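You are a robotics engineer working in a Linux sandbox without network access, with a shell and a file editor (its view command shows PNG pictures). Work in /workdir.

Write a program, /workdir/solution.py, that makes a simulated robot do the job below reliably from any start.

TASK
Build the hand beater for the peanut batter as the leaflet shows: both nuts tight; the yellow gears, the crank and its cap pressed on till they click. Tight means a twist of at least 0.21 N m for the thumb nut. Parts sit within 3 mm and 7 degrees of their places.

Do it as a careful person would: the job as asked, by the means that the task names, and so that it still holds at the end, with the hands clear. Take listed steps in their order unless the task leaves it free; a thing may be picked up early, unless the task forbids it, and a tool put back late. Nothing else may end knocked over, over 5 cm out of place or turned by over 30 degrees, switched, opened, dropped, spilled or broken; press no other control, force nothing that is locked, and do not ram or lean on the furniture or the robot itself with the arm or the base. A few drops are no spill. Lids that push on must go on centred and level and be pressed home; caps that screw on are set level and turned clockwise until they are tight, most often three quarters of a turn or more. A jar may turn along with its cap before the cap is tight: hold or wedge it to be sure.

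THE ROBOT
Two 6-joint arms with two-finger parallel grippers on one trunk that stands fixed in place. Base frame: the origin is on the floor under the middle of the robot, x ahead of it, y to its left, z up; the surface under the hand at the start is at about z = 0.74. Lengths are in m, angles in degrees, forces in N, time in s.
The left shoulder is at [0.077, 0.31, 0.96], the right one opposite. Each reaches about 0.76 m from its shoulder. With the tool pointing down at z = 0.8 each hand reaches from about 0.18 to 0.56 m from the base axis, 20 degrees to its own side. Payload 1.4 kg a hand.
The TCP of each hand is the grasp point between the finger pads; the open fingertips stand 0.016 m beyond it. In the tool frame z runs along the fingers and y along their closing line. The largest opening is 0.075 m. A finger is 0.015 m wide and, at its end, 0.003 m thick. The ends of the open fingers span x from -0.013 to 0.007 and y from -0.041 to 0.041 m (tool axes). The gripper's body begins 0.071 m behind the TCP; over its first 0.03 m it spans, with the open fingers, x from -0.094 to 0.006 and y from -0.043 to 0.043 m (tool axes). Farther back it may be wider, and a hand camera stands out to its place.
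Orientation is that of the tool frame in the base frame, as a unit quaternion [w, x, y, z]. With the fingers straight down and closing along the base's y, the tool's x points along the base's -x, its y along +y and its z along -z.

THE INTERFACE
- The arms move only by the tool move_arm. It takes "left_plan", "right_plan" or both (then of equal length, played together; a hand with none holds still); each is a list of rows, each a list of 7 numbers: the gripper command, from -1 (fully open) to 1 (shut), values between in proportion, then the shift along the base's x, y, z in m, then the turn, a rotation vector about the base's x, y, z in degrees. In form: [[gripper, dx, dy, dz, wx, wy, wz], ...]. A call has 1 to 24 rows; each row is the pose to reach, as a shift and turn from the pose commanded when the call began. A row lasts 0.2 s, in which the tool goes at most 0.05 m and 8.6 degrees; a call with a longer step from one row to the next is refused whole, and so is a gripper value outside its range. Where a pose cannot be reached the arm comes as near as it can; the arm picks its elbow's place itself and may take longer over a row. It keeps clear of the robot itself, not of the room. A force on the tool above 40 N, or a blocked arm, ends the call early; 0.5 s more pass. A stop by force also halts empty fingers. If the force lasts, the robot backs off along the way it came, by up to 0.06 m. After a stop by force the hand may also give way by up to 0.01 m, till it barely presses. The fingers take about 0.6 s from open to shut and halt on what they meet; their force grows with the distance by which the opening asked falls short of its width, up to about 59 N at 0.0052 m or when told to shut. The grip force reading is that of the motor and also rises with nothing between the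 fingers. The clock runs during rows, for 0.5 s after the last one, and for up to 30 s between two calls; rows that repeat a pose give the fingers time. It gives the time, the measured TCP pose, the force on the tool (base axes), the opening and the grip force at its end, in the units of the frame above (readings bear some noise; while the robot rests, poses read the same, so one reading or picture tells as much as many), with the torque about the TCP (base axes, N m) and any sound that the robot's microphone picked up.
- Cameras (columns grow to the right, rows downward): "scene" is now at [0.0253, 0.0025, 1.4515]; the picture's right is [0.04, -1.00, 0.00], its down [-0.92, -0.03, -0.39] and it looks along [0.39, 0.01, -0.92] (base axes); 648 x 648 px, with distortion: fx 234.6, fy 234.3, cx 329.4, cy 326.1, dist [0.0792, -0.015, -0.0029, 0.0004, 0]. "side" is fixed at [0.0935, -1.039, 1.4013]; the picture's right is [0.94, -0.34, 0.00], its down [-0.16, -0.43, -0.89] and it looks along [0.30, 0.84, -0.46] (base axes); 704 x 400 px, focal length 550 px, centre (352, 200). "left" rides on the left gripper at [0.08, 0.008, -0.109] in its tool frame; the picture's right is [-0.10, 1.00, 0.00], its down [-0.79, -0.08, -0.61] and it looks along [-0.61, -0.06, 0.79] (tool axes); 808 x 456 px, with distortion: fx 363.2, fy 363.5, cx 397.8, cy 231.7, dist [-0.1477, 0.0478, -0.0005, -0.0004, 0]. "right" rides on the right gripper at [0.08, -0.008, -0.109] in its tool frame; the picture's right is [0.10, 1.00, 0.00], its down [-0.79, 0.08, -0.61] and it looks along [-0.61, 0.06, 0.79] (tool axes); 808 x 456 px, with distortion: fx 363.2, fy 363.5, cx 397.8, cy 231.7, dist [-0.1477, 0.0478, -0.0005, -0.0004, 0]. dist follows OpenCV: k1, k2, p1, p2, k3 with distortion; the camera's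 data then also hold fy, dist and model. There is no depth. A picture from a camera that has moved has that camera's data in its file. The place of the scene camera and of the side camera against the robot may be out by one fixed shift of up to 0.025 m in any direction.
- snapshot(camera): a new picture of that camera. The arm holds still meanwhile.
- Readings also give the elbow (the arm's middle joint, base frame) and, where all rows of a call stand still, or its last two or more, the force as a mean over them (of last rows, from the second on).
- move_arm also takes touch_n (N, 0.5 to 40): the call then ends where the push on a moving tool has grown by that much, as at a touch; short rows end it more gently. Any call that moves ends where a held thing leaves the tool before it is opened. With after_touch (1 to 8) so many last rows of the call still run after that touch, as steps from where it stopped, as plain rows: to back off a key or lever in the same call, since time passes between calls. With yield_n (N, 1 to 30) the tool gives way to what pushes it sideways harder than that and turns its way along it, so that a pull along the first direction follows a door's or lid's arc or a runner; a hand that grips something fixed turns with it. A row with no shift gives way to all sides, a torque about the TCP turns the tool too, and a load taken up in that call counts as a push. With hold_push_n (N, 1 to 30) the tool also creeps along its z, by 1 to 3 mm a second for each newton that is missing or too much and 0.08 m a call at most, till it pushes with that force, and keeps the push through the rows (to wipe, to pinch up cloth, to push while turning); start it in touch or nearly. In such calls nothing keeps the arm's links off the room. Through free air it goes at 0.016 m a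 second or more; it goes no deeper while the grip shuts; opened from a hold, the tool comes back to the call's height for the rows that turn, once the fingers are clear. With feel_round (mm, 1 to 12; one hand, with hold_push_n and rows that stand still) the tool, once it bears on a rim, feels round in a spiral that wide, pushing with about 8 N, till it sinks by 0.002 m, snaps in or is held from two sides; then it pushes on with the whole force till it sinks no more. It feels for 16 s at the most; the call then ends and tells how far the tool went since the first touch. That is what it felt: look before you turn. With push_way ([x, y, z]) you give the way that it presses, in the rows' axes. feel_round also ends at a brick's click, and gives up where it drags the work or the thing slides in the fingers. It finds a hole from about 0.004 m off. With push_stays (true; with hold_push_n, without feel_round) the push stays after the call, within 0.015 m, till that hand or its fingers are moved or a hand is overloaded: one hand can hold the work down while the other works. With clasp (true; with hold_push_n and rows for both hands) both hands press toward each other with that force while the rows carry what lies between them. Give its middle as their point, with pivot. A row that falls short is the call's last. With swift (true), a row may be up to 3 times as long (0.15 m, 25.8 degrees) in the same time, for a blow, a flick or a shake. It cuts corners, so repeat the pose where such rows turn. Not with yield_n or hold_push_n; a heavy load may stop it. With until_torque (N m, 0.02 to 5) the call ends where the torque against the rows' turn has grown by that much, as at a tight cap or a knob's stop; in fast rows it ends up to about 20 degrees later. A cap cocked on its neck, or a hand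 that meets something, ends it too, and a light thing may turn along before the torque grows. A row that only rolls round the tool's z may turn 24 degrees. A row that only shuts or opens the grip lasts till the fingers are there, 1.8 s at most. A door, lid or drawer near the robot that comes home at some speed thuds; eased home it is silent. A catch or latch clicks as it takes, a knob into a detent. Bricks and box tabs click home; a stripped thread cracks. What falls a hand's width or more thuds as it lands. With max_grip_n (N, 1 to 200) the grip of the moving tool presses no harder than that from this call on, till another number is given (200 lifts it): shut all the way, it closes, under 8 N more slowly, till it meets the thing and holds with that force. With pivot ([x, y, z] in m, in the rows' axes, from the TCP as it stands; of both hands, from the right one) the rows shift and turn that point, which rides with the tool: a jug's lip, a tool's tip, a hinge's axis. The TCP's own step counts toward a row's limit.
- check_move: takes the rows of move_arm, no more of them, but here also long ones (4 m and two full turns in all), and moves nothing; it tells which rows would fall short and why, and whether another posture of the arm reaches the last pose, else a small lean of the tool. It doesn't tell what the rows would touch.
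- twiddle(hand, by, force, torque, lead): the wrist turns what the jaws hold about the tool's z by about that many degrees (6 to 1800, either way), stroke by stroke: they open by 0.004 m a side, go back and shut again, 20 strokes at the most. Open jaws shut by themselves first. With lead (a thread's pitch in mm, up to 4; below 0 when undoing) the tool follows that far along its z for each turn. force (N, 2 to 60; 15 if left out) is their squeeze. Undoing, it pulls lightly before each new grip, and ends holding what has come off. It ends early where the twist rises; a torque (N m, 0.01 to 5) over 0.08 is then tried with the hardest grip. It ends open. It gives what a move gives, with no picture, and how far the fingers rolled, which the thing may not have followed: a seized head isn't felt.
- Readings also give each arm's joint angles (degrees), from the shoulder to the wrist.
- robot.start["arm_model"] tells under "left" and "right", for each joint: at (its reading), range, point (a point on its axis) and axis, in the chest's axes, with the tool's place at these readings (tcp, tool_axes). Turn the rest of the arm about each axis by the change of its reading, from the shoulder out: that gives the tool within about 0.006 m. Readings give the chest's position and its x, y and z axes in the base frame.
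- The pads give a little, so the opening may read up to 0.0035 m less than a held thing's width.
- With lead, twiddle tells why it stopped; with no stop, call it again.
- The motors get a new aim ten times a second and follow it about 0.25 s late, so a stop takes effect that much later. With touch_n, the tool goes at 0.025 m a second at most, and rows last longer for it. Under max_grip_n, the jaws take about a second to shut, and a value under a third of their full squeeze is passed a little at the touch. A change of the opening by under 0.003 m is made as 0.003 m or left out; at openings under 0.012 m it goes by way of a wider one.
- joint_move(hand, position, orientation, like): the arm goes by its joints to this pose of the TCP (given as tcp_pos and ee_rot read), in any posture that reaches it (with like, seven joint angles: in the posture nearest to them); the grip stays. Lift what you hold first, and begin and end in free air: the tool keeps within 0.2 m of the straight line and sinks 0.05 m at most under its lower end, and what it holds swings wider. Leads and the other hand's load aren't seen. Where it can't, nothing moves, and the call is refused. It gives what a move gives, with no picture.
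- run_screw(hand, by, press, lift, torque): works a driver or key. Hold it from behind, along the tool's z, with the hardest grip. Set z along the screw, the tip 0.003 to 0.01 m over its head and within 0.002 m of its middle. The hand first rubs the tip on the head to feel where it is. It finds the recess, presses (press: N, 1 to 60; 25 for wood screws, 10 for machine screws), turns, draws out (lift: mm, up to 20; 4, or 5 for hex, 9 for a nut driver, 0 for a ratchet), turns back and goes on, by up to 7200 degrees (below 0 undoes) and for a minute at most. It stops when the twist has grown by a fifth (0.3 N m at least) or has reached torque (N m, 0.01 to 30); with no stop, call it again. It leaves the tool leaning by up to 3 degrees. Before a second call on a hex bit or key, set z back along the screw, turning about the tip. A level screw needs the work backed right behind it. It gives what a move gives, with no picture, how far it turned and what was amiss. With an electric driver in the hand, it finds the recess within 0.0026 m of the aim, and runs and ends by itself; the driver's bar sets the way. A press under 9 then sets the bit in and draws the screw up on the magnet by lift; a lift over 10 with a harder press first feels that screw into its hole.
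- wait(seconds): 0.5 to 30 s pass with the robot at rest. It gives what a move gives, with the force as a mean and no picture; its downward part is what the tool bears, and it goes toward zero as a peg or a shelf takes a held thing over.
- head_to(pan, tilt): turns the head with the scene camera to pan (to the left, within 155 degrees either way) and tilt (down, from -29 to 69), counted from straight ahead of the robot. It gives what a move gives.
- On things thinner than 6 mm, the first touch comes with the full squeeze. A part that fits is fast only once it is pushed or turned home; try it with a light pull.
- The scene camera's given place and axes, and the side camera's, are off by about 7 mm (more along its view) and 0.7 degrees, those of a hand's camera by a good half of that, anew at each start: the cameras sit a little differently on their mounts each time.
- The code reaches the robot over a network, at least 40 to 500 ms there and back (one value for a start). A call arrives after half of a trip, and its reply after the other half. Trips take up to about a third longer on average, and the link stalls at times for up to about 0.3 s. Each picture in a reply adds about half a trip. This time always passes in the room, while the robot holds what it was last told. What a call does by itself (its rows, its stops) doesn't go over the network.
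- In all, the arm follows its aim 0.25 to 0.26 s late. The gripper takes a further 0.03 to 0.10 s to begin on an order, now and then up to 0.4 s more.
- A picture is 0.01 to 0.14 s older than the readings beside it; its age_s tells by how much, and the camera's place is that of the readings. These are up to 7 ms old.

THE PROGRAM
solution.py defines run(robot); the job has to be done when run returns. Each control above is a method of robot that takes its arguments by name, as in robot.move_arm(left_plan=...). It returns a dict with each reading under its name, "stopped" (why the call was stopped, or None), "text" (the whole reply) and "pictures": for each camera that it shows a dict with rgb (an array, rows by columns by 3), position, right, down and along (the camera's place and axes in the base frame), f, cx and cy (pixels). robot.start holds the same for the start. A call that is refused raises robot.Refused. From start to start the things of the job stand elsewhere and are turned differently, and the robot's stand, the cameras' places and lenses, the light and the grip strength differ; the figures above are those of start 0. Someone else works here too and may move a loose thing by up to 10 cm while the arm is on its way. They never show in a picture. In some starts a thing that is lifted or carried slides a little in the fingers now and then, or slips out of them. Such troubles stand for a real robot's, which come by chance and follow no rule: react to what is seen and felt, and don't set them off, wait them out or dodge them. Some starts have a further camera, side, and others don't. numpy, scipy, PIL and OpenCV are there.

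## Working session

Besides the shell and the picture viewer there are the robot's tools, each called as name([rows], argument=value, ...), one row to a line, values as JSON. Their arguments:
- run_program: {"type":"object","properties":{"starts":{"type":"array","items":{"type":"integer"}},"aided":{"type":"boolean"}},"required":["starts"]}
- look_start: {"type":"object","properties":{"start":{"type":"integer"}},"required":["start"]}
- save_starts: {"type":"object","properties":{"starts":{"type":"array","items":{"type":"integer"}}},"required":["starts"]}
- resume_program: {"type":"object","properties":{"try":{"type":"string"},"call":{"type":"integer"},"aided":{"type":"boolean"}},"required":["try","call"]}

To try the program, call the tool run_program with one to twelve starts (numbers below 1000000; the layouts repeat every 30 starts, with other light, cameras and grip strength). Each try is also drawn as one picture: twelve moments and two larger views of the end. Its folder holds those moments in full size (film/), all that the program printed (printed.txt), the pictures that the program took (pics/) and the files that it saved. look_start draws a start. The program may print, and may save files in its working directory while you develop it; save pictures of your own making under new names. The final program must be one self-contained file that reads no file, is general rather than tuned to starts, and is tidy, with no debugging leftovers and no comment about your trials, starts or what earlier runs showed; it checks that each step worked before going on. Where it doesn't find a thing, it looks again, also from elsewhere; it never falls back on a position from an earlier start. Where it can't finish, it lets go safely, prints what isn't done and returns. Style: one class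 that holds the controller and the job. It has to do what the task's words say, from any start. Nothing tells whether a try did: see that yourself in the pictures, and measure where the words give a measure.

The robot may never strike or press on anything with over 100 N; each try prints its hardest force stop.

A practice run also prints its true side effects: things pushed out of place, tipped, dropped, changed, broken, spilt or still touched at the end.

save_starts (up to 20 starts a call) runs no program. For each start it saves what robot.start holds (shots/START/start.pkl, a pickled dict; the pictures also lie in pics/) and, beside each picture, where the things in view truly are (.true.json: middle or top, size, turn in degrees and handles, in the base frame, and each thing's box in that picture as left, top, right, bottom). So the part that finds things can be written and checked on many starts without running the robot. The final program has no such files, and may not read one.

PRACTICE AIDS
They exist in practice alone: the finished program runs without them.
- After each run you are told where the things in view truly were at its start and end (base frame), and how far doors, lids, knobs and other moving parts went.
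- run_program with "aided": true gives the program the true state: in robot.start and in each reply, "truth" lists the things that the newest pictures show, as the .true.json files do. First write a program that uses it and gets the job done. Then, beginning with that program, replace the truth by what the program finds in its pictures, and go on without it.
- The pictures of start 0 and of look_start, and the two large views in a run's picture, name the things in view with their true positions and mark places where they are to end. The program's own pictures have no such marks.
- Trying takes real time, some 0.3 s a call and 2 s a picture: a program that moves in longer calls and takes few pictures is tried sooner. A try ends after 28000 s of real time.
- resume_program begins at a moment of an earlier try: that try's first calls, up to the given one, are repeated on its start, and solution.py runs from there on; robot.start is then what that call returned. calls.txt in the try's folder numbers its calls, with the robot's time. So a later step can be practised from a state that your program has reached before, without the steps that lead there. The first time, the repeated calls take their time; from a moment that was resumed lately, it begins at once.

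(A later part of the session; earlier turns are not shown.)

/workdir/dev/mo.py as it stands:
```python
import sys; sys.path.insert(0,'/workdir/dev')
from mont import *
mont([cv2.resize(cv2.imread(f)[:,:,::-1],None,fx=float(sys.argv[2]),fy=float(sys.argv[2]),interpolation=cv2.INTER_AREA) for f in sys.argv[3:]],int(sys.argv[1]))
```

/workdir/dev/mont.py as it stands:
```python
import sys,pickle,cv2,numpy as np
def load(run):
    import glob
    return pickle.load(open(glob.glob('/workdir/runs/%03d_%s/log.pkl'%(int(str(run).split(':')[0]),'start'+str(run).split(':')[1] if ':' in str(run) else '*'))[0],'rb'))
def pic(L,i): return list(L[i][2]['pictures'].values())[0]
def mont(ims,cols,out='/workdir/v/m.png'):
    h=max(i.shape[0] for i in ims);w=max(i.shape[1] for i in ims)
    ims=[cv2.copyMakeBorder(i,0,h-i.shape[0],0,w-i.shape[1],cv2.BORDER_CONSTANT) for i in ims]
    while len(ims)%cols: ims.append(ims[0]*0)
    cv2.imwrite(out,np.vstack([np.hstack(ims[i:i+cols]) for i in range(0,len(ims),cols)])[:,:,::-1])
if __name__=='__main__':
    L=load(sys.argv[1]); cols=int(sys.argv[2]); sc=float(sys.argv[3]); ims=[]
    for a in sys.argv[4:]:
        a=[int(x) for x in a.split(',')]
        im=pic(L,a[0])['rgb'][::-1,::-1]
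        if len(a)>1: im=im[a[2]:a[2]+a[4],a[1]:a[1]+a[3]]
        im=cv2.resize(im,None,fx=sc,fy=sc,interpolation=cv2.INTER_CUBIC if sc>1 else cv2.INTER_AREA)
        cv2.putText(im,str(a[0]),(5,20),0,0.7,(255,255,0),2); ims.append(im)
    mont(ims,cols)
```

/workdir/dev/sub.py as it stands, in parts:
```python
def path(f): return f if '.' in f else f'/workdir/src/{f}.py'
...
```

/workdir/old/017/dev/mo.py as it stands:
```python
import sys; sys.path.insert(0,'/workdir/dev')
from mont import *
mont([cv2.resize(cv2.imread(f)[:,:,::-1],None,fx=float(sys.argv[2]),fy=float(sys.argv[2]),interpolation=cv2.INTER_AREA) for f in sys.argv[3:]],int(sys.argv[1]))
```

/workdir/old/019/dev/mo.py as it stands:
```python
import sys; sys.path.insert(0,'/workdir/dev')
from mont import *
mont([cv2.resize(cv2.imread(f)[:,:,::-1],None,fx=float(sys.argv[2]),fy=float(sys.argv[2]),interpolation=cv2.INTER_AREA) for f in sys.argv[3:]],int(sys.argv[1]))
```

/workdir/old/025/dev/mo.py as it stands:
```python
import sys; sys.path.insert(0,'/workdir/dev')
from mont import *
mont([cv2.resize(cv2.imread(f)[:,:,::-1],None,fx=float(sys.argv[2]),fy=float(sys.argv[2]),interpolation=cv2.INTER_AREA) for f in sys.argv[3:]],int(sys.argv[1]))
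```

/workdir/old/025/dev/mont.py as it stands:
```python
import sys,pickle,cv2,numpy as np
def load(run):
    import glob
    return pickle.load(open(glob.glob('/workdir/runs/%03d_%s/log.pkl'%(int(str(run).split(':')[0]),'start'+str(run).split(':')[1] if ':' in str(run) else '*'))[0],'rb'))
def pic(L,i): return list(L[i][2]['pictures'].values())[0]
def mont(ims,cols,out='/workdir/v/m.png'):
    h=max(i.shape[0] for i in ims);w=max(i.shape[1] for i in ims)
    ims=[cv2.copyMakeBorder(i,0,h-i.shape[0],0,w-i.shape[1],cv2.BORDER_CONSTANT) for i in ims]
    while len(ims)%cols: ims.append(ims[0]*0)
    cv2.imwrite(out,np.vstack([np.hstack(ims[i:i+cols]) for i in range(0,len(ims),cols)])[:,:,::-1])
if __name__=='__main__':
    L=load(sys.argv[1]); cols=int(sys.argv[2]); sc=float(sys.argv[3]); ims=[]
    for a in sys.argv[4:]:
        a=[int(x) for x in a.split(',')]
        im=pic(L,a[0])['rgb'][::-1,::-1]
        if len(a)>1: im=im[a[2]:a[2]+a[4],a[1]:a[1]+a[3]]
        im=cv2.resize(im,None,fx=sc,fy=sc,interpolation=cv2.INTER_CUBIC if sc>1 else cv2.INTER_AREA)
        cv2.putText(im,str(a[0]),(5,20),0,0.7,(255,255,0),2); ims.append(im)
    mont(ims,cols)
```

run_program(starts=[412,413,414,415,416,417,418,419,420,421,422,423])

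```text
start 412: the program ran to its end; ended at 1251 s after 584 calls; force stops 0; side effects: none; picture: runs/042_start412/film.png
truly, at the start (base frame, m): beater stand middle [0.497, 0.052, 0.808], turned -87.0 degrees; beater bowl middle [0.412, 0.377, 0.778], turned -85.0 degrees; gear deck middle [0.605, -0.19, 0.771], turned -90.0 degrees; spacer sleeve middle [0.516, 0.281, 0.781], turned -85.0 degrees; beater whisk middle [0.6, 0.354, 0.795], turned -85.0 degrees; spacer sleeve middle [0.457, 0.275, 0.781], turned -85.0 degrees; beater whisk middle [0.606, 0.289, 0.795], turned -85.0 degrees; large gear middle [0.462, -0.125, 0.778], turned -90.0 degrees; gear bridge middle [0.53, -0.19, 0.767], turned -90.0 degrees; small gear middle [0.387, -0.115, 0.758], turned -90.0 degrees; thumb nut middle [0.387, -0.255, 0.755], turned -90.0 degrees; small gear middle [0.387, -0.185, 0.758], turned -90.0 degrees; thumb nut middle [0.387, -0.315, 0.755], turned -90.0 degrees; beater crank middle [0.462, -0.233, 0.767], turned -90.0 degrees; hub cap middle [0.462, -0.315, 0.755], turned -90.0 degrees; whisk tray middle [0.488, 0.379, 0.778], turned -85.0 degrees
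truly, at the end (base frame, m): beater stand middle [0.497, 0.052, 0.808], turned -87.0 degrees; beater bowl middle [0.497, 0.052, 0.782], turned -113.0 degrees; gear deck middle [0.496, 0.052, 0.831], turned -87.0 degrees; spacer sleeve middle [0.492, 0.132, 0.785], turned -158.0 degrees; beater whisk middle [0.498, 0.015, 0.805], turned -116.0 degrees; spacer sleeve middle [0.501, -0.028, 0.785], turned -149.0 degrees; beater whisk middle [0.494, 0.09, 0.805], turned -115.0 degrees; large gear middle [0.497, 0.051, 0.857], turned -66.0 degrees; gear bridge middle [0.497, 0.052, 0.845], turned -87.0 degrees; small gear middle [0.498, 0.015, 0.846], turned -87.0 degrees; thumb nut middle [0.492, 0.132, 0.871], turned -72.0 degrees; small gear middle [0.494, 0.09, 0.846], turned -57.0 degrees; thumb nut middle [0.501, -0.028, 0.871], turned -89.0 degrees; beater crank middle [0.498, 0.028, 0.894], turned -86.0 degrees; hub cap middle [0.497, 0.051, 0.901], turned -45.0 degrees; whisk tray middle [0.487, 0.379, 0.778], turned -85.0 degrees
The beater is built.

start 413: the program ran to its end; ended at 1237 s after 593 calls; force stops 0; side effects: none; picture: runs/042_start413/film.png
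truly, at the start (base frame, m): beater stand middle [0.498, 0.076, 0.808], turned -108.0 degrees; beater bowl middle [0.426, 0.379, 0.778], turned -91.0 degrees; gear deck middle [0.605, -0.19, 0.771], turned -90.0 degrees; spacer sleeve middle [0.519, 0.272, 0.781], turned -91.0 degrees; beater whisk middle [0.61, 0.336, 0.795], turned -91.0 degrees; spacer sleeve middle [0.459, 0.273, 0.781], turned -91.0 degrees; beater whisk middle [0.609, 0.271, 0.795], turned -91.0 degrees; large gear middle [0.462, -0.125, 0.778], turned -90.0 degrees; gear bridge middle [0.53, -0.19, 0.767], turned -90.0 degrees; small gear middle [0.387, -0.115, 0.758], turned -90.0 degrees; thumb nut middle [0.387, -0.255, 0.755], turned -90.0 degrees; small gear middle [0.387, -0.185, 0.758], turned -90.0 degrees; thumb nut middle [0.387, -0.315, 0.755], turned -90.0 degrees; beater crank middle [0.462, -0.233, 0.767], turned -90.0 degrees; hub cap middle [0.462, -0.315, 0.755], turned -90.0 degrees; whisk tray middle [0.501, 0.373, 0.778], turned -91.0 degrees
truly, at the end (base frame, m): beater stand middle [0.498, 0.076, 0.808], turned -108.0 degrees; beater bowl middle [0.498, 0.076, 0.782], turned -134.0 degrees; gear deck middle [0.497, 0.076, 0.831], turned -108.0 degrees; spacer sleeve middle [0.522, 0.153, 0.785], turned -107.0 degrees; beater whisk middle [0.485, 0.041, 0.805], turned -132.0 degrees; spacer sleeve middle [0.473, 0.0, 0.785], turned -105.0 degrees; beater whisk middle [0.509, 0.111, 0.805], turned -122.0 degrees; large gear middle [0.497, 0.076, 0.857], turned -69.0 degrees; gear bridge middle [0.498, 0.076, 0.845], turned -108.0 degrees; small gear middle [0.485, 0.041, 0.846], turned -77.0 degrees; thumb nut middle [0.522, 0.152, 0.871], turned -72.0 degrees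; small gear middle [0.509, 0.111, 0.846], turned -48.0 degrees; thumb nut middle [0.473, 0.0, 0.871], turned -88.0 degrees; beater crank middle [0.49, 0.053, 0.894], turned -107.0 degrees; hub cap middle [0.497, 0.075, 0.901], turned -30.0 degrees; gear tray middle [0.497, -0.21, 0.749], turned -90.0 degrees
The beater is built.

start 414: the program ran to its end; ended at 1154 s after 589 calls; force stops 0; side effects: none; picture: runs/042_start414/film.png
truly, at the start (base frame, m): beater stand middle [0.493, 0.06, 0.808], turned -100.0 degrees; beater bowl middle [0.427, 0.354, 0.778], turned -90.0 degrees; gear deck middle [0.605, -0.19, 0.771], turned -90.0 degrees; spacer sleeve middle [0.523, 0.25, 0.781], turned -90.0 degrees; beater whisk middle [0.612, 0.315, 0.795], turned -90.0 degrees; spacer sleeve middle [0.463, 0.249, 0.781], turned -90.0 degrees; beater whisk middle [0.612, 0.25, 0.795], turned -90.0 degrees; large gear middle [0.462, -0.125, 0.778], turned -90.0 degrees; gear bridge middle [0.53, -0.19, 0.767], turned -90.0 degrees; small gear middle [0.387, -0.115, 0.758], turned -90.0 degrees; thumb nut middle [0.387, -0.255, 0.755], turned -90.0 degrees; small gear middle [0.387, -0.185, 0.758], turned -90.0 degrees; thumb nut middle [0.387, -0.315, 0.755], turned -90.0 degrees; beater crank middle [0.462, -0.233, 0.767], turned -90.0 degrees; hub cap middle [0.462, -0.315, 0.755], turned -90.0 degrees; gear tray middle [0.497, -0.21, 0.749], turned -90.0 degrees
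truly, at the end (base frame, m): beater stand middle [0.493, 0.06, 0.808], turned -100.0 degrees; beater bowl middle [0.494, 0.06, 0.782], turned -132.0 degrees; gear deck middle [0.493, 0.06, 0.831], turned -100.0 degrees; spacer sleeve middle [0.508, 0.139, 0.785], turned -109.0 degrees; beater whisk middle [0.5, 0.098, 0.805], turned -120.0 degrees; spacer sleeve middle [0.479, -0.019, 0.785], turned -156.0 degrees; beater whisk middle [0.486, 0.023, 0.805], turned -121.0 degrees; large gear middle [0.493, 0.06, 0.857], turned -81.0 degrees; gear bridge middle [0.493, 0.059, 0.845], turned -100.0 degrees; small gear middle [0.5, 0.098, 0.846], turned -70.0 degrees; thumb nut middle [0.479, -0.019, 0.871], turned -91.0 degrees; small gear middle [0.486, 0.023, 0.846], turned -71.0 degrees; thumb nut middle [0.507, 0.139, 0.871], turned -77.0 degrees; beater crank middle [0.489, 0.036, 0.894], turned -100.0 degrees; hub cap middle [0.493, 0.059, 0.9], turned -45.0 degrees; whisk tray middle [0.502, 0.349, 0.778], turned -90.0 degrees
Setback: the crank is no longer where it was seen
The beater is built.

start 415: the program ran to its end; ended at 1200 s after 591 calls; force stops 0; side effects: none; picture: runs/042_start415/film.png
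truly, at the start (base frame, m): beater stand middle [0.497, 0.074, 0.808], turned -98.0 degrees; beater bowl middle [0.425, 0.363, 0.778], turned -91.0 degrees; gear deck middle [0.605, -0.19, 0.771], turned -90.0 degrees; spacer sleeve middle [0.519, 0.257, 0.781], turned -91.0 degrees; beater whisk middle [0.609, 0.321, 0.795], turned -91.0 degrees; spacer sleeve middle [0.459, 0.257, 0.781], turned -91.0 degrees; beater whisk middle [0.609, 0.256, 0.795], turned -91.0 degrees; large gear middle [0.462, -0.125, 0.778], turned -90.0 degrees; gear bridge middle [0.53, -0.19, 0.767], turned -90.0 degrees; small gear middle [0.387, -0.115, 0.758], turned -90.0 degrees; thumb nut middle [0.387, -0.255, 0.755], turned -90.0 degrees; small gear middle [0.387, -0.185, 0.758], turned -90.0 degrees; thumb nut middle [0.387, -0.315, 0.755], turned -90.0 degrees; beater crank middle [0.462, -0.233, 0.767], turned -90.0 degrees; hub cap middle [0.462, -0.315, 0.755], turned -90.0 degrees; whisk tray middle [0.5, 0.357, 0.778], turned -91.0 degrees
truly, at the end (base frame, m): beater stand middle [0.497, 0.074, 0.808], turned -98.0 degrees; beater bowl middle [0.496, 0.074, 0.782], turned -134.0 degrees; gear deck middle [0.496, 0.074, 0.831], turned -98.0 degrees; spacer sleeve middle [0.508, 0.153, 0.785], turned -105.0 degrees; beater whisk middle [0.501, 0.111, 0.805], turned -108.0 degrees; spacer sleeve middle [0.485, -0.005, 0.785], turned -165.0 degrees; beater whisk middle [0.49, 0.036, 0.805], turned -122.0 degrees; large gear middle [0.496, 0.073, 0.857], turned -59.0 degrees; gear bridge middle [0.497, 0.073, 0.845], turned -99.0 degrees; small gear middle [0.49, 0.036, 0.846], turned -98.0 degrees; thumb nut middle [0.485, -0.005, 0.871], turned -88.0 degrees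; small gear middle [0.501, 0.111, 0.846], turned -67.0 degrees; thumb nut middle [0.508, 0.153, 0.871], turned -76.0 degrees; beater crank middle [0.492, 0.05, 0.894], turned -99.0 degrees; hub cap middle [0.496, 0.073, 0.901], turned -45.0 degrees; gear tray middle [0.497, -0.21, 0.749], turned -90.0 degrees
The beater is built.

start 416: the program ran to its end; ended at 1279 s after 715 calls; force stops 0; side effects: none; picture: runs/042_start416/film.png
truly, at the start (base frame, m): beater stand middle [0.506, 0.073, 0.808], turned -69.0 degrees; beater bowl middle [0.412, 0.361, 0.778], turned -86.0 degrees; gear deck middle [0.605, -0.19, 0.771], turned -90.0 degrees; spacer sleeve middle [0.515, 0.264, 0.781], turned -86.0 degrees; beater whisk middle [0.6, 0.336, 0.795], turned -86.0 degrees; spacer sleeve middle [0.456, 0.259, 0.781], turned -86.0 degrees; beater whisk middle [0.605, 0.271, 0.795], turned -86.0 degrees; large gear middle [0.462, -0.125, 0.778], turned -90.0 degrees; gear bridge middle [0.53, -0.19, 0.767], turned -90.0 degrees; small gear middle [0.387, -0.115, 0.758], turned -90.0 degrees; thumb nut middle [0.387, -0.255, 0.755], turned -90.0 degrees; small gear middle [0.387, -0.185, 0.758], turned -90.0 degrees; thumb nut middle [0.387, -0.315, 0.755], turned -90.0 degrees; beater crank middle [0.462, -0.233, 0.767], turned -90.0 degrees; hub cap middle [0.462, -0.315, 0.755], turned -90.0 degrees; gear tray middle [0.497, -0.21, 0.749], turned -90.0 degrees
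truly, at the end (base frame, m): beater stand middle [0.504, 0.071, 0.808], turned -70.0 degrees; beater bowl middle [0.505, 0.072, 0.782], turned -115.0 degrees; gear deck middle [0.504, 0.072, 0.831], turned -70.0 degrees; spacer sleeve middle [0.477, 0.147, 0.785], turned -145.0 degrees; beater whisk middle [0.517, 0.036, 0.805], turned -118.0 degrees; spacer sleeve middle [0.532, -0.003, 0.785], turned -130.0 degrees; beater whisk middle [0.492, 0.106, 0.805], turned -102.0 degrees; large gear middle [0.504, 0.071, 0.857], turned -71.0 degrees; gear bridge middle [0.505, 0.071, 0.845], turned -70.0 degrees; small gear middle [0.492, 0.106, 0.846], turned -71.0 degrees; thumb nut middle [0.477, 0.146, 0.871], turned -77.0 degrees; small gear middle [0.517, 0.036, 0.846], turned -71.0 degrees; thumb nut middle [0.532, -0.004, 0.871], turned -92.0 degrees; beater crank middle [0.513, 0.049, 0.894], turned -68.0 degrees; hub cap middle [0.505, 0.07, 0.901], turned -45.0 degrees; whisk tray middle [0.487, 0.362, 0.778], turned -86.0 degrees
The beater is built.

start 417: the program ran to its end; ended at 1156 s after 603 calls; force stops 0; side effects: none; picture: runs/042_start417/film.png
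truly, at the start (base frame, m): beater stand middle [0.495, 0.057, 0.808], turned -96.0 degrees; beater bowl middle [0.428, 0.382, 0.778], turned -90.0 degrees; gear deck middle [0.605, -0.19, 0.771], turned -90.0 degrees; spacer sleeve middle [0.523, 0.277, 0.781], turned -90.0 degrees; beater whisk middle [0.613, 0.342, 0.795], turned -90.0 degrees; spacer sleeve middle [0.463, 0.277, 0.781], turned -90.0 degrees; beater whisk middle [0.613, 0.277, 0.795], turned -90.0 degrees; large gear middle [0.462, -0.125, 0.778], turned -90.0 degrees; gear bridge middle [0.53, -0.19, 0.767], turned -90.0 degrees; small gear middle [0.387, -0.115, 0.758], turned -90.0 degrees; thumb nut middle [0.387, -0.255, 0.755], turned -90.0 degrees; small gear middle [0.387, -0.185, 0.758], turned -90.0 degrees; thumb nut middle [0.387, -0.315, 0.755], turned -90.0 degrees; beater crank middle [0.462, -0.233, 0.767], turned -90.0 degrees; hub cap middle [0.462, -0.315, 0.755], turned -90.0 degrees; whisk tray middle [0.503, 0.377, 0.778], turned -90.0 degrees
truly, at the end (base frame, m): beater stand middle [0.494, 0.057, 0.808], turned -96.0 degrees; beater bowl middle [0.495, 0.057, 0.782], turned -134.0 degrees; gear deck middle [0.493, 0.057, 0.831], turned -96.0 degrees; spacer sleeve middle [0.503, 0.137, 0.785], turned -104.0 degrees; beater whisk middle [0.489, 0.02, 0.805], turned -120.0 degrees; spacer sleeve middle [0.485, -0.022, 0.785], turned -151.0 degrees; beater whisk middle [0.497, 0.095, 0.805], turned -120.0 degrees; large gear middle [0.494, 0.056, 0.857], turned -77.0 degrees; gear bridge middle [0.494, 0.057, 0.845], turned -96.0 degrees; small gear middle [0.497, 0.095, 0.846], turned -66.0 degrees; thumb nut middle [0.503, 0.137, 0.871], turned -77.0 degrees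; small gear middle [0.489, 0.02, 0.846], turned -66.0 degrees; thumb nut middle [0.485, -0.022, 0.871], turned -91.0 degrees; beater crank middle [0.492, 0.032, 0.894], turned -95.0 degrees; hub cap middle [0.494, 0.056, 0.901], turned -45.0 degrees; whisk tray middle [0.503, 0.377, 0.778], turned -90.0 degrees
The beater is built.

start 418: the program ran to its end; ended at 1229 s after 694 calls; force stops 0; side effects: none; picture: runs/042_start418/film.png
truly, at the start (base frame, m): beater stand middle [0.495, 0.061, 0.808], turned -88.0 degrees; beater bowl middle [0.417, 0.357, 0.778], turned -91.0 degrees; gear deck middle [0.604, -0.191, 0.771], turned -88.0 degrees; spacer sleeve middle [0.511, 0.251, 0.781], turned -91.0 degrees; beater whisk middle [0.601, 0.315, 0.795], turned -91.0 degrees; spacer sleeve middle [0.451, 0.251, 0.781], turned -91.0 degrees; beater whisk middle [0.601, 0.25, 0.795], turned -91.0 degrees; large gear middle [0.459, -0.13, 0.778], turned -88.0 degrees; gear bridge middle [0.529, -0.193, 0.767], turned -88.0 degrees; small gear middle [0.384, -0.123, 0.758], turned -88.0 degrees; thumb nut middle [0.388, -0.263, 0.755], turned -88.0 degrees; small gear middle [0.386, -0.193, 0.758], turned -88.0 degrees; thumb nut middle [0.39, -0.323, 0.755], turned -88.0 degrees; beater crank middle [0.462, -0.239, 0.767], turned -88.0 degrees; hub cap middle [0.464, -0.32, 0.755], turned -88.0 degrees; whisk tray middle [0.492, 0.351, 0.778], turned -91.0 degrees
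truly, at the end (base frame, m): beater stand middle [0.494, 0.06, 0.808], turned -88.0 degrees; beater bowl middle [0.495, 0.06, 0.782], turned -120.0 degrees; gear deck middle [0.494, 0.06, 0.831], turned -88.0 degrees; spacer sleeve middle [0.492, 0.14, 0.785], turned -168.0 degrees; beater whisk middle [0.493, 0.098, 0.805], turned -122.0 degrees; spacer sleeve middle [0.497, -0.02, 0.785], turned -152.0 degrees; beater whisk middle [0.495, 0.023, 0.805], turned -122.0 degrees; large gear middle [0.494, 0.06, 0.857], turned -68.0 degrees; gear bridge middle [0.494, 0.06, 0.845], turned -88.0 degrees; small gear middle [0.493, 0.098, 0.846], turned -89.0 degrees; thumb nut middle [0.491, 0.14, 0.871], turned -74.0 degrees; small gear middle [0.495, 0.023, 0.846], turned -58.0 degrees; thumb nut middle [0.497, -0.02, 0.871], turned -89.0 degrees; beater crank middle [0.495, 0.036, 0.894], turned -87.0 degrees; hub cap middle [0.494, 0.059, 0.901], turned -58.0 degrees; whisk tray middle [0.491, 0.351, 0.778], turned -91.0 degrees
The beater is built.

start 419: the program ran to its end; ended at 1195 s after 623 calls; force stops 0; side effects: none; picture: runs/042_start419/film.png
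truly, at the start (base frame, m): beater stand middle [0.494, 0.028, 0.808], turned -97.0 degrees; beater bowl middle [0.42, 0.309, 0.778], turned -93.0 degrees; gear deck middle [0.605, -0.24, 0.771], turned -90.0 degrees; spacer sleeve middle [0.51, 0.2, 0.781], turned -93.0 degrees; beater whisk middle [0.603, 0.261, 0.795], turned -93.0 degrees; spacer sleeve middle [0.45, 0.203, 0.781], turned -93.0 degrees; beater whisk middle [0.6, 0.196, 0.795], turned -93.0 degrees; large gear middle [0.462, -0.175, 0.778], turned -90.0 degrees; gear bridge middle [0.53, -0.24, 0.767], turned -90.0 degrees; small gear middle [0.387, -0.165, 0.758], turned -90.0 degrees; thumb nut middle [0.387, -0.305, 0.755], turned -90.0 degrees; small gear middle [0.387, -0.235, 0.758], turned -90.0 degrees; thumb nut middle [0.387, -0.365, 0.755], turned -90.0 degrees; beater crank middle [0.462, -0.283, 0.767], turned -90.0 degrees; hub cap middle [0.462, -0.365, 0.755], turned -90.0 degrees; gear tray middle [0.497, -0.26, 0.749], turned -90.0 degrees
truly, at the end (base frame, m): beater stand middle [0.493, 0.028, 0.808], turned -97.0 degrees; beater bowl middle [0.493, 0.028, 0.782], turned -123.0 degrees; gear deck middle [0.492, 0.028, 0.831], turned -97.0 degrees; spacer sleeve middle [0.504, 0.107, 0.785], turned -91.0 degrees; beater whisk middle [0.497, 0.065, 0.805], turned -130.0 degrees; spacer sleeve middle [0.483, -0.051, 0.785], turned -146.0 degrees; beater whisk middle [0.488, -0.009, 0.805], turned -65.0 degrees; large gear middle [0.493, 0.027, 0.857], turned -57.0 degrees; gear bridge middle [0.493, 0.027, 0.845], turned -97.0 degrees; small gear middle [0.488, -0.009, 0.846], turned -68.0 degrees; thumb nut middle [0.483, -0.051, 0.871], turned -91.0 degrees; small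 gear middle [0.497, 0.065, 0.846], turned -66.0 degrees; thumb nut middle [0.503, 0.107, 0.871], turned -24.0 degrees; beater crank middle [0.49, 0.004, 0.894], turned -97.0 degrees; hub cap middle [0.492, 0.027, 0.901], turned -45.0 degrees; whisk tray middle [0.494, 0.301, 0.778], turned -93.0 degrees
Setback: the bridge is no longer where it was seen
The beater is built.

start 420: the program ran to its end; ended at 1182 s after 641 calls; force stops 0; side effects: none; picture: runs/042_start420/film.png
truly, at the start (base frame, m): beater stand middle [0.506, 0.018, 0.808], turned -82.0 degrees; beater bowl middle [0.412, 0.319, 0.778], turned -89.0 degrees; gear deck middle [0.608, -0.248, 0.771], turned -91.0 degrees; spacer sleeve middle [0.508, 0.215, 0.781], turned -89.0 degrees; beater whisk middle [0.598, 0.281, 0.795], turned -89.0 degrees; spacer sleeve middle [0.448, 0.215, 0.781], turned -89.0 degrees; beater whisk middle [0.598, 0.216, 0.795], turned -89.0 degrees; large gear middle [0.465, -0.181, 0.778], turned -91.0 degrees; gear bridge middle [0.533, -0.247, 0.767], turned -91.0 degrees; small gear middle [0.391, -0.171, 0.758], turned -91.0 degrees; thumb nut middle [0.389, -0.311, 0.755], turned -91.0 degrees; small gear middle [0.39, -0.241, 0.758], turned -91.0 degrees; thumb nut middle [0.388, -0.37, 0.755], turned -91.0 degrees; beater crank middle [0.464, -0.29, 0.767], turned -91.0 degrees; hub cap middle [0.463, -0.371, 0.755], turned -91.0 degrees; gear tray middle [0.499, -0.267, 0.749], turned -91.0 degrees
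truly, at the end (base frame, m): beater stand middle [0.506, 0.018, 0.808], turned -82.0 degrees; beater bowl middle [0.506, 0.019, 0.782], turned -133.0 degrees; gear deck middle [0.505, 0.019, 0.831], turned -82.0 degrees; spacer sleeve middle [0.494, 0.098, 0.785], turned 113.0 degrees; beater whisk middle [0.51, -0.018, 0.805], turned -120.0 degrees; spacer sleeve middle [0.516, -0.06, 0.785], turned -134.0 degrees; beater whisk middle [0.5, 0.056, 0.805], turned -90.0 degrees; large gear middle [0.505, 0.018, 0.856], turned -84.0 degrees; gear bridge middle [0.506, 0.018, 0.845], turned -82.0 degrees; small gear middle [0.51, -0.018, 0.846], turned -82.0 degrees; thumb nut middle [0.495, 0.098, 0.871], turned -72.0 degrees; small gear middle [0.5, 0.056, 0.846], turned -53.0 degrees; thumb nut middle [0.516, -0.061, 0.871], turned -39.0 degrees; beater crank middle [0.508, -0.005, 0.894], turned -82.0 degrees; hub cap middle [0.505, 0.018, 0.9], turned -46.0 degrees; whisk tray middle [0.487, 0.315, 0.778], turned -90.0 degrees
Setback: the left hand does not get to its place
The beater is built.

start 421: the program ran to its end; ended at 1227 s after 572 calls; force stops 0; side effects: none; picture: runs/042_start421/film.png
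truly, at the start (base frame, m): beater stand middle [0.474, 0.078, 0.808], turned -85.0 degrees; beater bowl middle [0.371, 0.372, 0.778], turned -88.0 degrees; gear deck middle [0.555, -0.19, 0.771], turned -90.0 degrees; spacer sleeve middle [0.469, 0.27, 0.781], turned -88.0 degrees; beater whisk middle [0.557, 0.338, 0.795], turned -88.0 degrees; spacer sleeve middle [0.409, 0.268, 0.781], turned -88.0 degrees; beater whisk middle [0.559, 0.273, 0.795], turned -88.0 degrees; large gear middle [0.412, -0.125, 0.778], turned -90.0 degrees; gear bridge middle [0.48, -0.19, 0.767], turned -90.0 degrees; small gear middle [0.337, -0.115, 0.758], turned -90.0 degrees; thumb nut middle [0.337, -0.255, 0.755], turned -90.0 degrees; small gear middle [0.337, -0.185, 0.758], turned -90.0 degrees; thumb nut middle [0.337, -0.315, 0.755], turned -90.0 degrees; beater crank middle [0.412, -0.233, 0.767], turned -90.0 degrees; hub cap middle [0.412, -0.315, 0.755], turned -90.0 degrees; gear tray middle [0.447, -0.21, 0.749], turned -90.0 degrees
truly, at the end (base frame, m): beater stand middle [0.473, 0.077, 0.808], turned -85.0 degrees; beater bowl middle [0.474, 0.078, 0.782], turned -117.0 degrees; gear deck middle [0.473, 0.077, 0.831], turned -86.0 degrees; spacer sleeve middle [0.467, 0.157, 0.785], turned -162.0 degrees; beater whisk middle [0.476, 0.04, 0.805], turned -118.0 degrees; spacer sleeve middle [0.479, -0.002, 0.785], turned -147.0 degrees; beater whisk middle [0.47, 0.115, 0.805], turned -118.0 degrees; large gear middle [0.473, 0.077, 0.857], turned -67.0 degrees; gear bridge middle [0.474, 0.077, 0.845], turned -86.0 degrees; small gear middle [0.476, 0.04, 0.846], turned -86.0 degrees; thumb nut middle [0.467, 0.157, 0.871], turned -74.0 degrees;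 small gear middle [0.47, 0.115, 0.846], turned -55.0 degrees; thumb nut middle [0.48, -0.002, 0.871], turned -86.0 degrees; beater crank middle [0.475, 0.053, 0.894], turned -86.0 degrees; hub cap middle [0.473, 0.076, 0.901], turned -45.0 degrees; whisk tray middle [0.445, 0.37, 0.778], turned -88.0 degrees
The beater is built.

start 422: the program ran to its end; ended at 1104 s after 617 calls; force stops 0; side effects: none; picture: runs/042_start422/film.png
truly, at the start (base frame, m): beater stand middle [0.488, 0.082, 0.808], turned -95.0 degrees; beater bowl middle [0.417, 0.376, 0.778], turned -88.0 degrees; gear deck middle [0.607, -0.192, 0.771], turned -90.0 degrees; spacer sleeve middle [0.515, 0.274, 0.781], turned -88.0 degrees; beater whisk middle [0.603, 0.342, 0.795], turned -88.0 degrees; spacer sleeve middle [0.455, 0.272, 0.781], turned -88.0 degrees; beater whisk middle [0.605, 0.277, 0.795], turned -88.0 degrees; large gear middle [0.464, -0.126, 0.778], turned -90.0 degrees; gear bridge middle [0.532, -0.192, 0.767], turned -90.0 degrees; small gear middle [0.389, -0.116, 0.758], turned -90.0 degrees; thumb nut middle [0.388, -0.256, 0.755], turned -90.0 degrees; small gear middle [0.389, -0.186, 0.758], turned -90.0 degrees; thumb nut middle [0.388, -0.316, 0.755], turned -90.0 degrees; beater crank middle [0.463, -0.234, 0.767], turned -90.0 degrees; hub cap middle [0.463, -0.316, 0.755], turned -90.0 degrees; gear tray middle [0.499, -0.211, 0.749], turned -90.0 degrees
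truly, at the end (base frame, m): beater stand middle [0.487, 0.081, 0.808], turned -95.0 degrees; beater bowl middle [0.487, 0.081, 0.782], turned -132.0 degrees; gear deck middle [0.487, 0.081, 0.831], turned -95.0 degrees; spacer sleeve middle [0.495, 0.161, 0.785], turned -103.0 degrees; beater whisk middle [0.484, 0.044, 0.805], turned -116.0 degrees; spacer sleeve middle [0.48, 0.002, 0.785], turned -149.0 degrees; beater whisk middle [0.49, 0.12, 0.805], turned -105.0 degrees; large gear middle [0.488, 0.081, 0.857], turned -77.0 degrees; gear bridge middle [0.487, 0.081, 0.845], turned -95.0 degrees; small gear middle [0.49, 0.12, 0.846], turned -65.0 degrees; thumb nut middle [0.481, 0.002, 0.871], turned -88.0 degrees; small gear middle [0.484, 0.044, 0.846], turned -65.0 degrees; thumb nut middle [0.494, 0.161, 0.871], turned -37.0 degrees; beater crank middle [0.485, 0.057, 0.894], turned -95.0 degrees; hub cap middle [0.487, 0.08, 0.901], turned -45.0 degrees; whisk tray middle [0.492, 0.374, 0.778], turned -88.0 degrees
The beater is built.

start 423: the program ran to its end; ended at 1412 s after 633 calls; force stops 0; side effects: none; picture: runs/042_start423/film.png
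truly, at the start (base frame, m): beater stand middle [0.459, 0.072, 0.808], turned -91.0 degrees; beater bowl middle [0.376, 0.357, 0.778], turned -90.0 degrees; gear deck middle [0.56, -0.198, 0.771], turned -90.0 degrees; spacer sleeve middle [0.471, 0.253, 0.781], turned -90.0 degrees; beater whisk middle [0.561, 0.318, 0.795], turned -90.0 degrees; spacer sleeve middle [0.411, 0.252, 0.781], turned -90.0 degrees; beater whisk middle [0.561, 0.253, 0.795], turned -90.0 degrees; large gear middle [0.417, -0.134, 0.778], turned -90.0 degrees; gear bridge middle [0.485, -0.198, 0.767], turned -90.0 degrees; small gear middle [0.342, -0.124, 0.758], turned -90.0 degrees; thumb nut middle [0.343, -0.264, 0.755], turned -90.0 degrees; small gear middle [0.342, -0.194, 0.758], turned -90.0 degrees; thumb nut middle [0.343, -0.324, 0.755], turned -90.0 degrees; beater crank middle [0.418, -0.242, 0.767], turned -90.0 degrees; hub cap middle [0.418, -0.324, 0.755], turned -90.0 degrees; whisk tray middle [0.451, 0.353, 0.778], turned -90.0 degrees
truly, at the end (base frame, m): beater stand middle [0.459, 0.071, 0.808], turned -91.0 degrees; beater bowl middle [0.459, 0.071, 0.782], turned -132.0 degrees; gear deck middle [0.459, 0.071, 0.831], turned -91.0 degrees; spacer sleeve middle [0.46, 0.152, 0.785], turned -165.0 degrees; beater whisk middle [0.459, 0.033, 0.805], turned -120.0 degrees; spacer sleeve middle [0.458, -0.008, 0.785], turned -165.0 degrees; beater whisk middle [0.459, 0.109, 0.805], turned -122.0 degrees; large gear middle [0.458, 0.07, 0.857], turned -71.0 degrees; gear bridge middle [0.459, 0.071, 0.845], turned -91.0 degrees; small gear middle [0.459, 0.109, 0.846], turned -62.0 degrees; thumb nut middle [0.46, 0.151, 0.871], turned -72.0 degrees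; small gear middle [0.459, 0.033, 0.846], turned -61.0 degrees; thumb nut middle [0.458, -0.009, 0.871], turned -85.0 degrees; beater crank middle [0.458, 0.047, 0.894], turned -91.0 degrees; hub cap middle [0.458, 0.07, 0.9], turned -45.0 degrees; whisk tray middle [0.451, 0.352, 0.778], turned -90.0 degrees
Setback: the bowl is no longer where it was seen
Setback: the left hand does not get to its place
The beater is built.
```

```bash
cd /workdir; grep -H "" runs/042_*/printed.txt | cut -c10-140; cat dev/fin.py
```

```text
start412/printed.txt:The beater is built.
start413/printed.txt:The beater is built.
start414/printed.txt:Setback: the crank is no longer where it was seen
start414/printed.txt:The beater is built.
start415/printed.txt:The beater is built.
start416/printed.txt:The beater is built.
start417/printed.txt:The beater is built.
start418/printed.txt:The beater is built.
start419/printed.txt:Setback: the bridge is no longer where it was seen
start419/printed.txt:The beater is built.
start420/printed.txt:Setback: the left hand does not get to its place
start420/printed.txt:The beater is built.
start421/printed.txt:The beater is built.
start422/printed.txt:The beater is built.
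start423/printed.txt:Setback: the bowl is no longer where it was seen
start423/printed.txt:Setback: the left hand does not get to its place
start423/printed.txt:The beater is built.
from harness import *
Z={'bowl':782,'sleeve':785,'deck':831,'whisk':805,'yellow gear':846,'blue gear':856.5,'bridge':845,'nut':871,'crank':894,'cap':900}
def final(T):
    S=[t for t in T if 'stand' in t['name']][0]; P=inv(level([*S['centre'][:2],0],S['yaw']*DEG)); o=[]
    for t in T:
        k=KIND.get(t['name'])
        if k not in Z: continue
        c=apply(P,np.array(t['centre'])-(k=='crank')*rot(UP*t['yaw']*DEG)@[.0235,0,0])*1e3
        d=min((c-[s[0,3]*1e3,0,Z[k]] for s in PARTS[k].seats),key=norm)
        if norm(d)>1.9 or t.get('tilt',0)>2 or k=='bowl': o.append(f"{k}{f1(d)}/{t.get('tilt','')}")
    return o
if __name__=='__main__':
  for run in sys.argv[1:]:
    L=readlog(run); print(run,*final([r['truth'] for n,k,r in L if r.get('truth')][-1]),flush=True)
```

```bash
cd /workdir; head -c 600 runs/042_start420/calls.txt; echo; python - <<'E'
import re
for s in (420,423):
    L=open(f'/workdir/runs/042_start{s}/calls.txt').read().splitlines()
    print(s,''.join(('\n%d '%i if i%100==0 else '')+('S' if 'snapshot' in l else 'w' if 'wait' in l else 'l' if 'left' in l else 'r' if 'right' in l else 'm') for i,l in enumerate(L[:400])))
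E
ls runs/042_start420/pics | head -70 | tr '\n' ' '
```

```text
1 2.6 s move_arm
2 5.5 s move_arm
3 5.6 s snapshot
4 12.2 s snapshot
5 12.6 s snapshot
6 44.7 s move_arm
7 46.7 s move_arm
8 46.8 s snapshot
9 47.0 s snapshot
10 47.6 s snapshot
11 52.3 s move_arm
12 52.3 s snapshot
13 54.4 s move_arm
14 54.6 s snapshot
15 56.8 s move_arm
16 57.9 s move_arm
17 58.0 s snapshot
18 59.8 s move_arm
19 61.4 s move_arm
20 61.5 s snapshot
21 64.8 s move_arm
22 69.0 s move_arm
23 69.3 s snapshot
24 70.3 s snapshot
25 76.2 s move_arm
26 77.6 s move_arm
27 78.7 s move_arm
28 79.6 s move_arm
29 80.7 s move_arm
30 80.7 s snapshot
31 81.9 s snapshot
32 83.4 s move_arm
33 8
420 
0 mmSSSmmSSSmSmSmmSmmSmmSSmmmmmSSmmmmmmmSSmmmmmSSmSSmSmSmmSmmSmmSSmmmSSmmmmmSSmSmSmmSmmSmmSSmSSmmmmmmm
100 mmSSmmmmmmmSSmmmmmmSSSmmSSSmmSSSmmSSmSmSmSmmSmmSSmmmSSmmmmmmmSSmSmSmmSmmSmmSSmmmmSSmmmmSSmSmSmSmmSmm
200 SSmSSmmmmmmmmSSmSSmSmSmmmSmmSmmSSmmmSSmmmmmmmSSmSSmSmSmmSmmSmmSSmmmSSmmmmmmmmSSmSmSmSmmSmmSSmSSmmmmm
300 mmmmSSmSmSmSmmSmmSSmSSmmmmSSmSmSmSmmSmmSSmmmmSSmmmmSSmmSmSmmmSmmSmmSSmmSSmmmmSSmmSmmSmmmmmmmmmmmmmmm
423 
0 mmSSSmmSSSmSmmSSSmmSSSmSmSmSmmSmmSSmmmmmmmSSmmmmSSmSSmSmSmmSmmSmmSSmSSmmmmmSSmSmSmmSmmSmmSSmmSSmmmmm
100 SSmmmmSSSmmSSSmmSSSmmSSSmSmSmmSmmSmmSSmmmmmSSmmmmSSmSmSmmSmmSmmSSmSSmmmmSSmSSmSmSmSmmSmmSSmmSSmmmmmm
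200 mmmSSmmmmmmmSSmmmmmmmSSmSSmSSmSmSmmSmmSmmSSmSSmmmmmmmmSSmSmSmmmmSmmSmmSSmSSmmmmmmmmmmSSmSmSmSmmSmmSS
300 mmSSmmmmSSmSmSmmmSmmSmmSSmmSSmmmmSSmSmSmmmSmmSmmSSmSSmmmmmmmSSmmSmmSmmmmmmmmmmmmmmmmmmmmSmmmmmmmmmmm
000_left.json 000_left.png 000_right.json 000_right.png 000_scene.json 000_scene.png 000_side.json 000_side.png 004_scene.json 004_scene.png 005_left.json 005_left.png 007_right.json 007_right.png 011_scene.json 011_scene.png 012_left.json 012_left.png 013_right.json 013_right.png 016_left.json 016_left.png 018_left.json 018_left.png 022_left.json 022_left.png 025_left.json 025_left.png 029_left.json 029_left.png 030_right.json 030_right.png 038_left.json 038_left.png 039_right.json 039_right.png 049_left.json 049_left.png 050_right.json 050_right.png 058_left.json 058_left.png 059_right.json 059_right.png 061_left.json 061_left.png 062_right.json 062_right.png 065_left.json 065_left.png 067_left.json 067_left.png 071_left.json 071_left.png 074_left.json 074_left.png 078_left.json 078_left.png 079_right.json 079_right.png 084_left.json 084_left.png 085_right.json 085_right.png 093_left.json 093_left.png 094_right.json 094_right.png 097_left.json 097_left.png 
```

```bash
cd /workdir; python - <<'E'
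import glob,os
for s,a,b in ((420,88,124),(423,186,230)):
    L=open(f'/workdir/runs/042_start{s}/calls.txt').read().splitlines()
    P=[p for p in sorted(glob.glob(f'/workdir/runs/042_start{s}/pics/*.png')) if '/000_' not in p]
    S=[i for i,l in enumerate(L) if 'snapshot' in l]
    print(len(P),len(S),[(i+1,os.path.basename(p)) for i,p in zip(S,P) if a<=i<=b])
E
```

```text
189 189 [(89, '109_left.png'), (90, '110_right.png'), (92, '113_left.png'), (93, '114_right.png'), (103, '125_left.png'), (104, '126_right.png'), (112, '135_left.png'), (113, '136_right.png'), (120, '145_scene.png'), (121, '146_left.png'), (122, '147_right.png'), (125, '151_scene.png')]
191 191 [(189, '218_left.png'), (190, '219_right.png'), (193, '222_left.png'), (194, '223_right.png'), (204, '234_left.png'), (205, '235_right.png'), (213, '243_left.png'), (214, '244_right.png'), (222, '253_left.png'), (223, '254_right.png'), (225, '256_left.png'), (226, '257_right.png'), (228, '259_left.png'), (229, '260_right.png'), (231, '262_right.png')]
```

```bash
cd /workdir; p=runs/042_start420/pics; python dev/mo.py 2 0.9 $p/{109_left,110_right,113_left,114_right,125_left,126_right}.png; cp v/m.png v/m1.png; p=runs/042_start423/pics; python dev/mo.py 2 0.9 $p/{222_left,223_right,234_left,235_right,243_left,244_right}.png
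```

```text
(no output)
```

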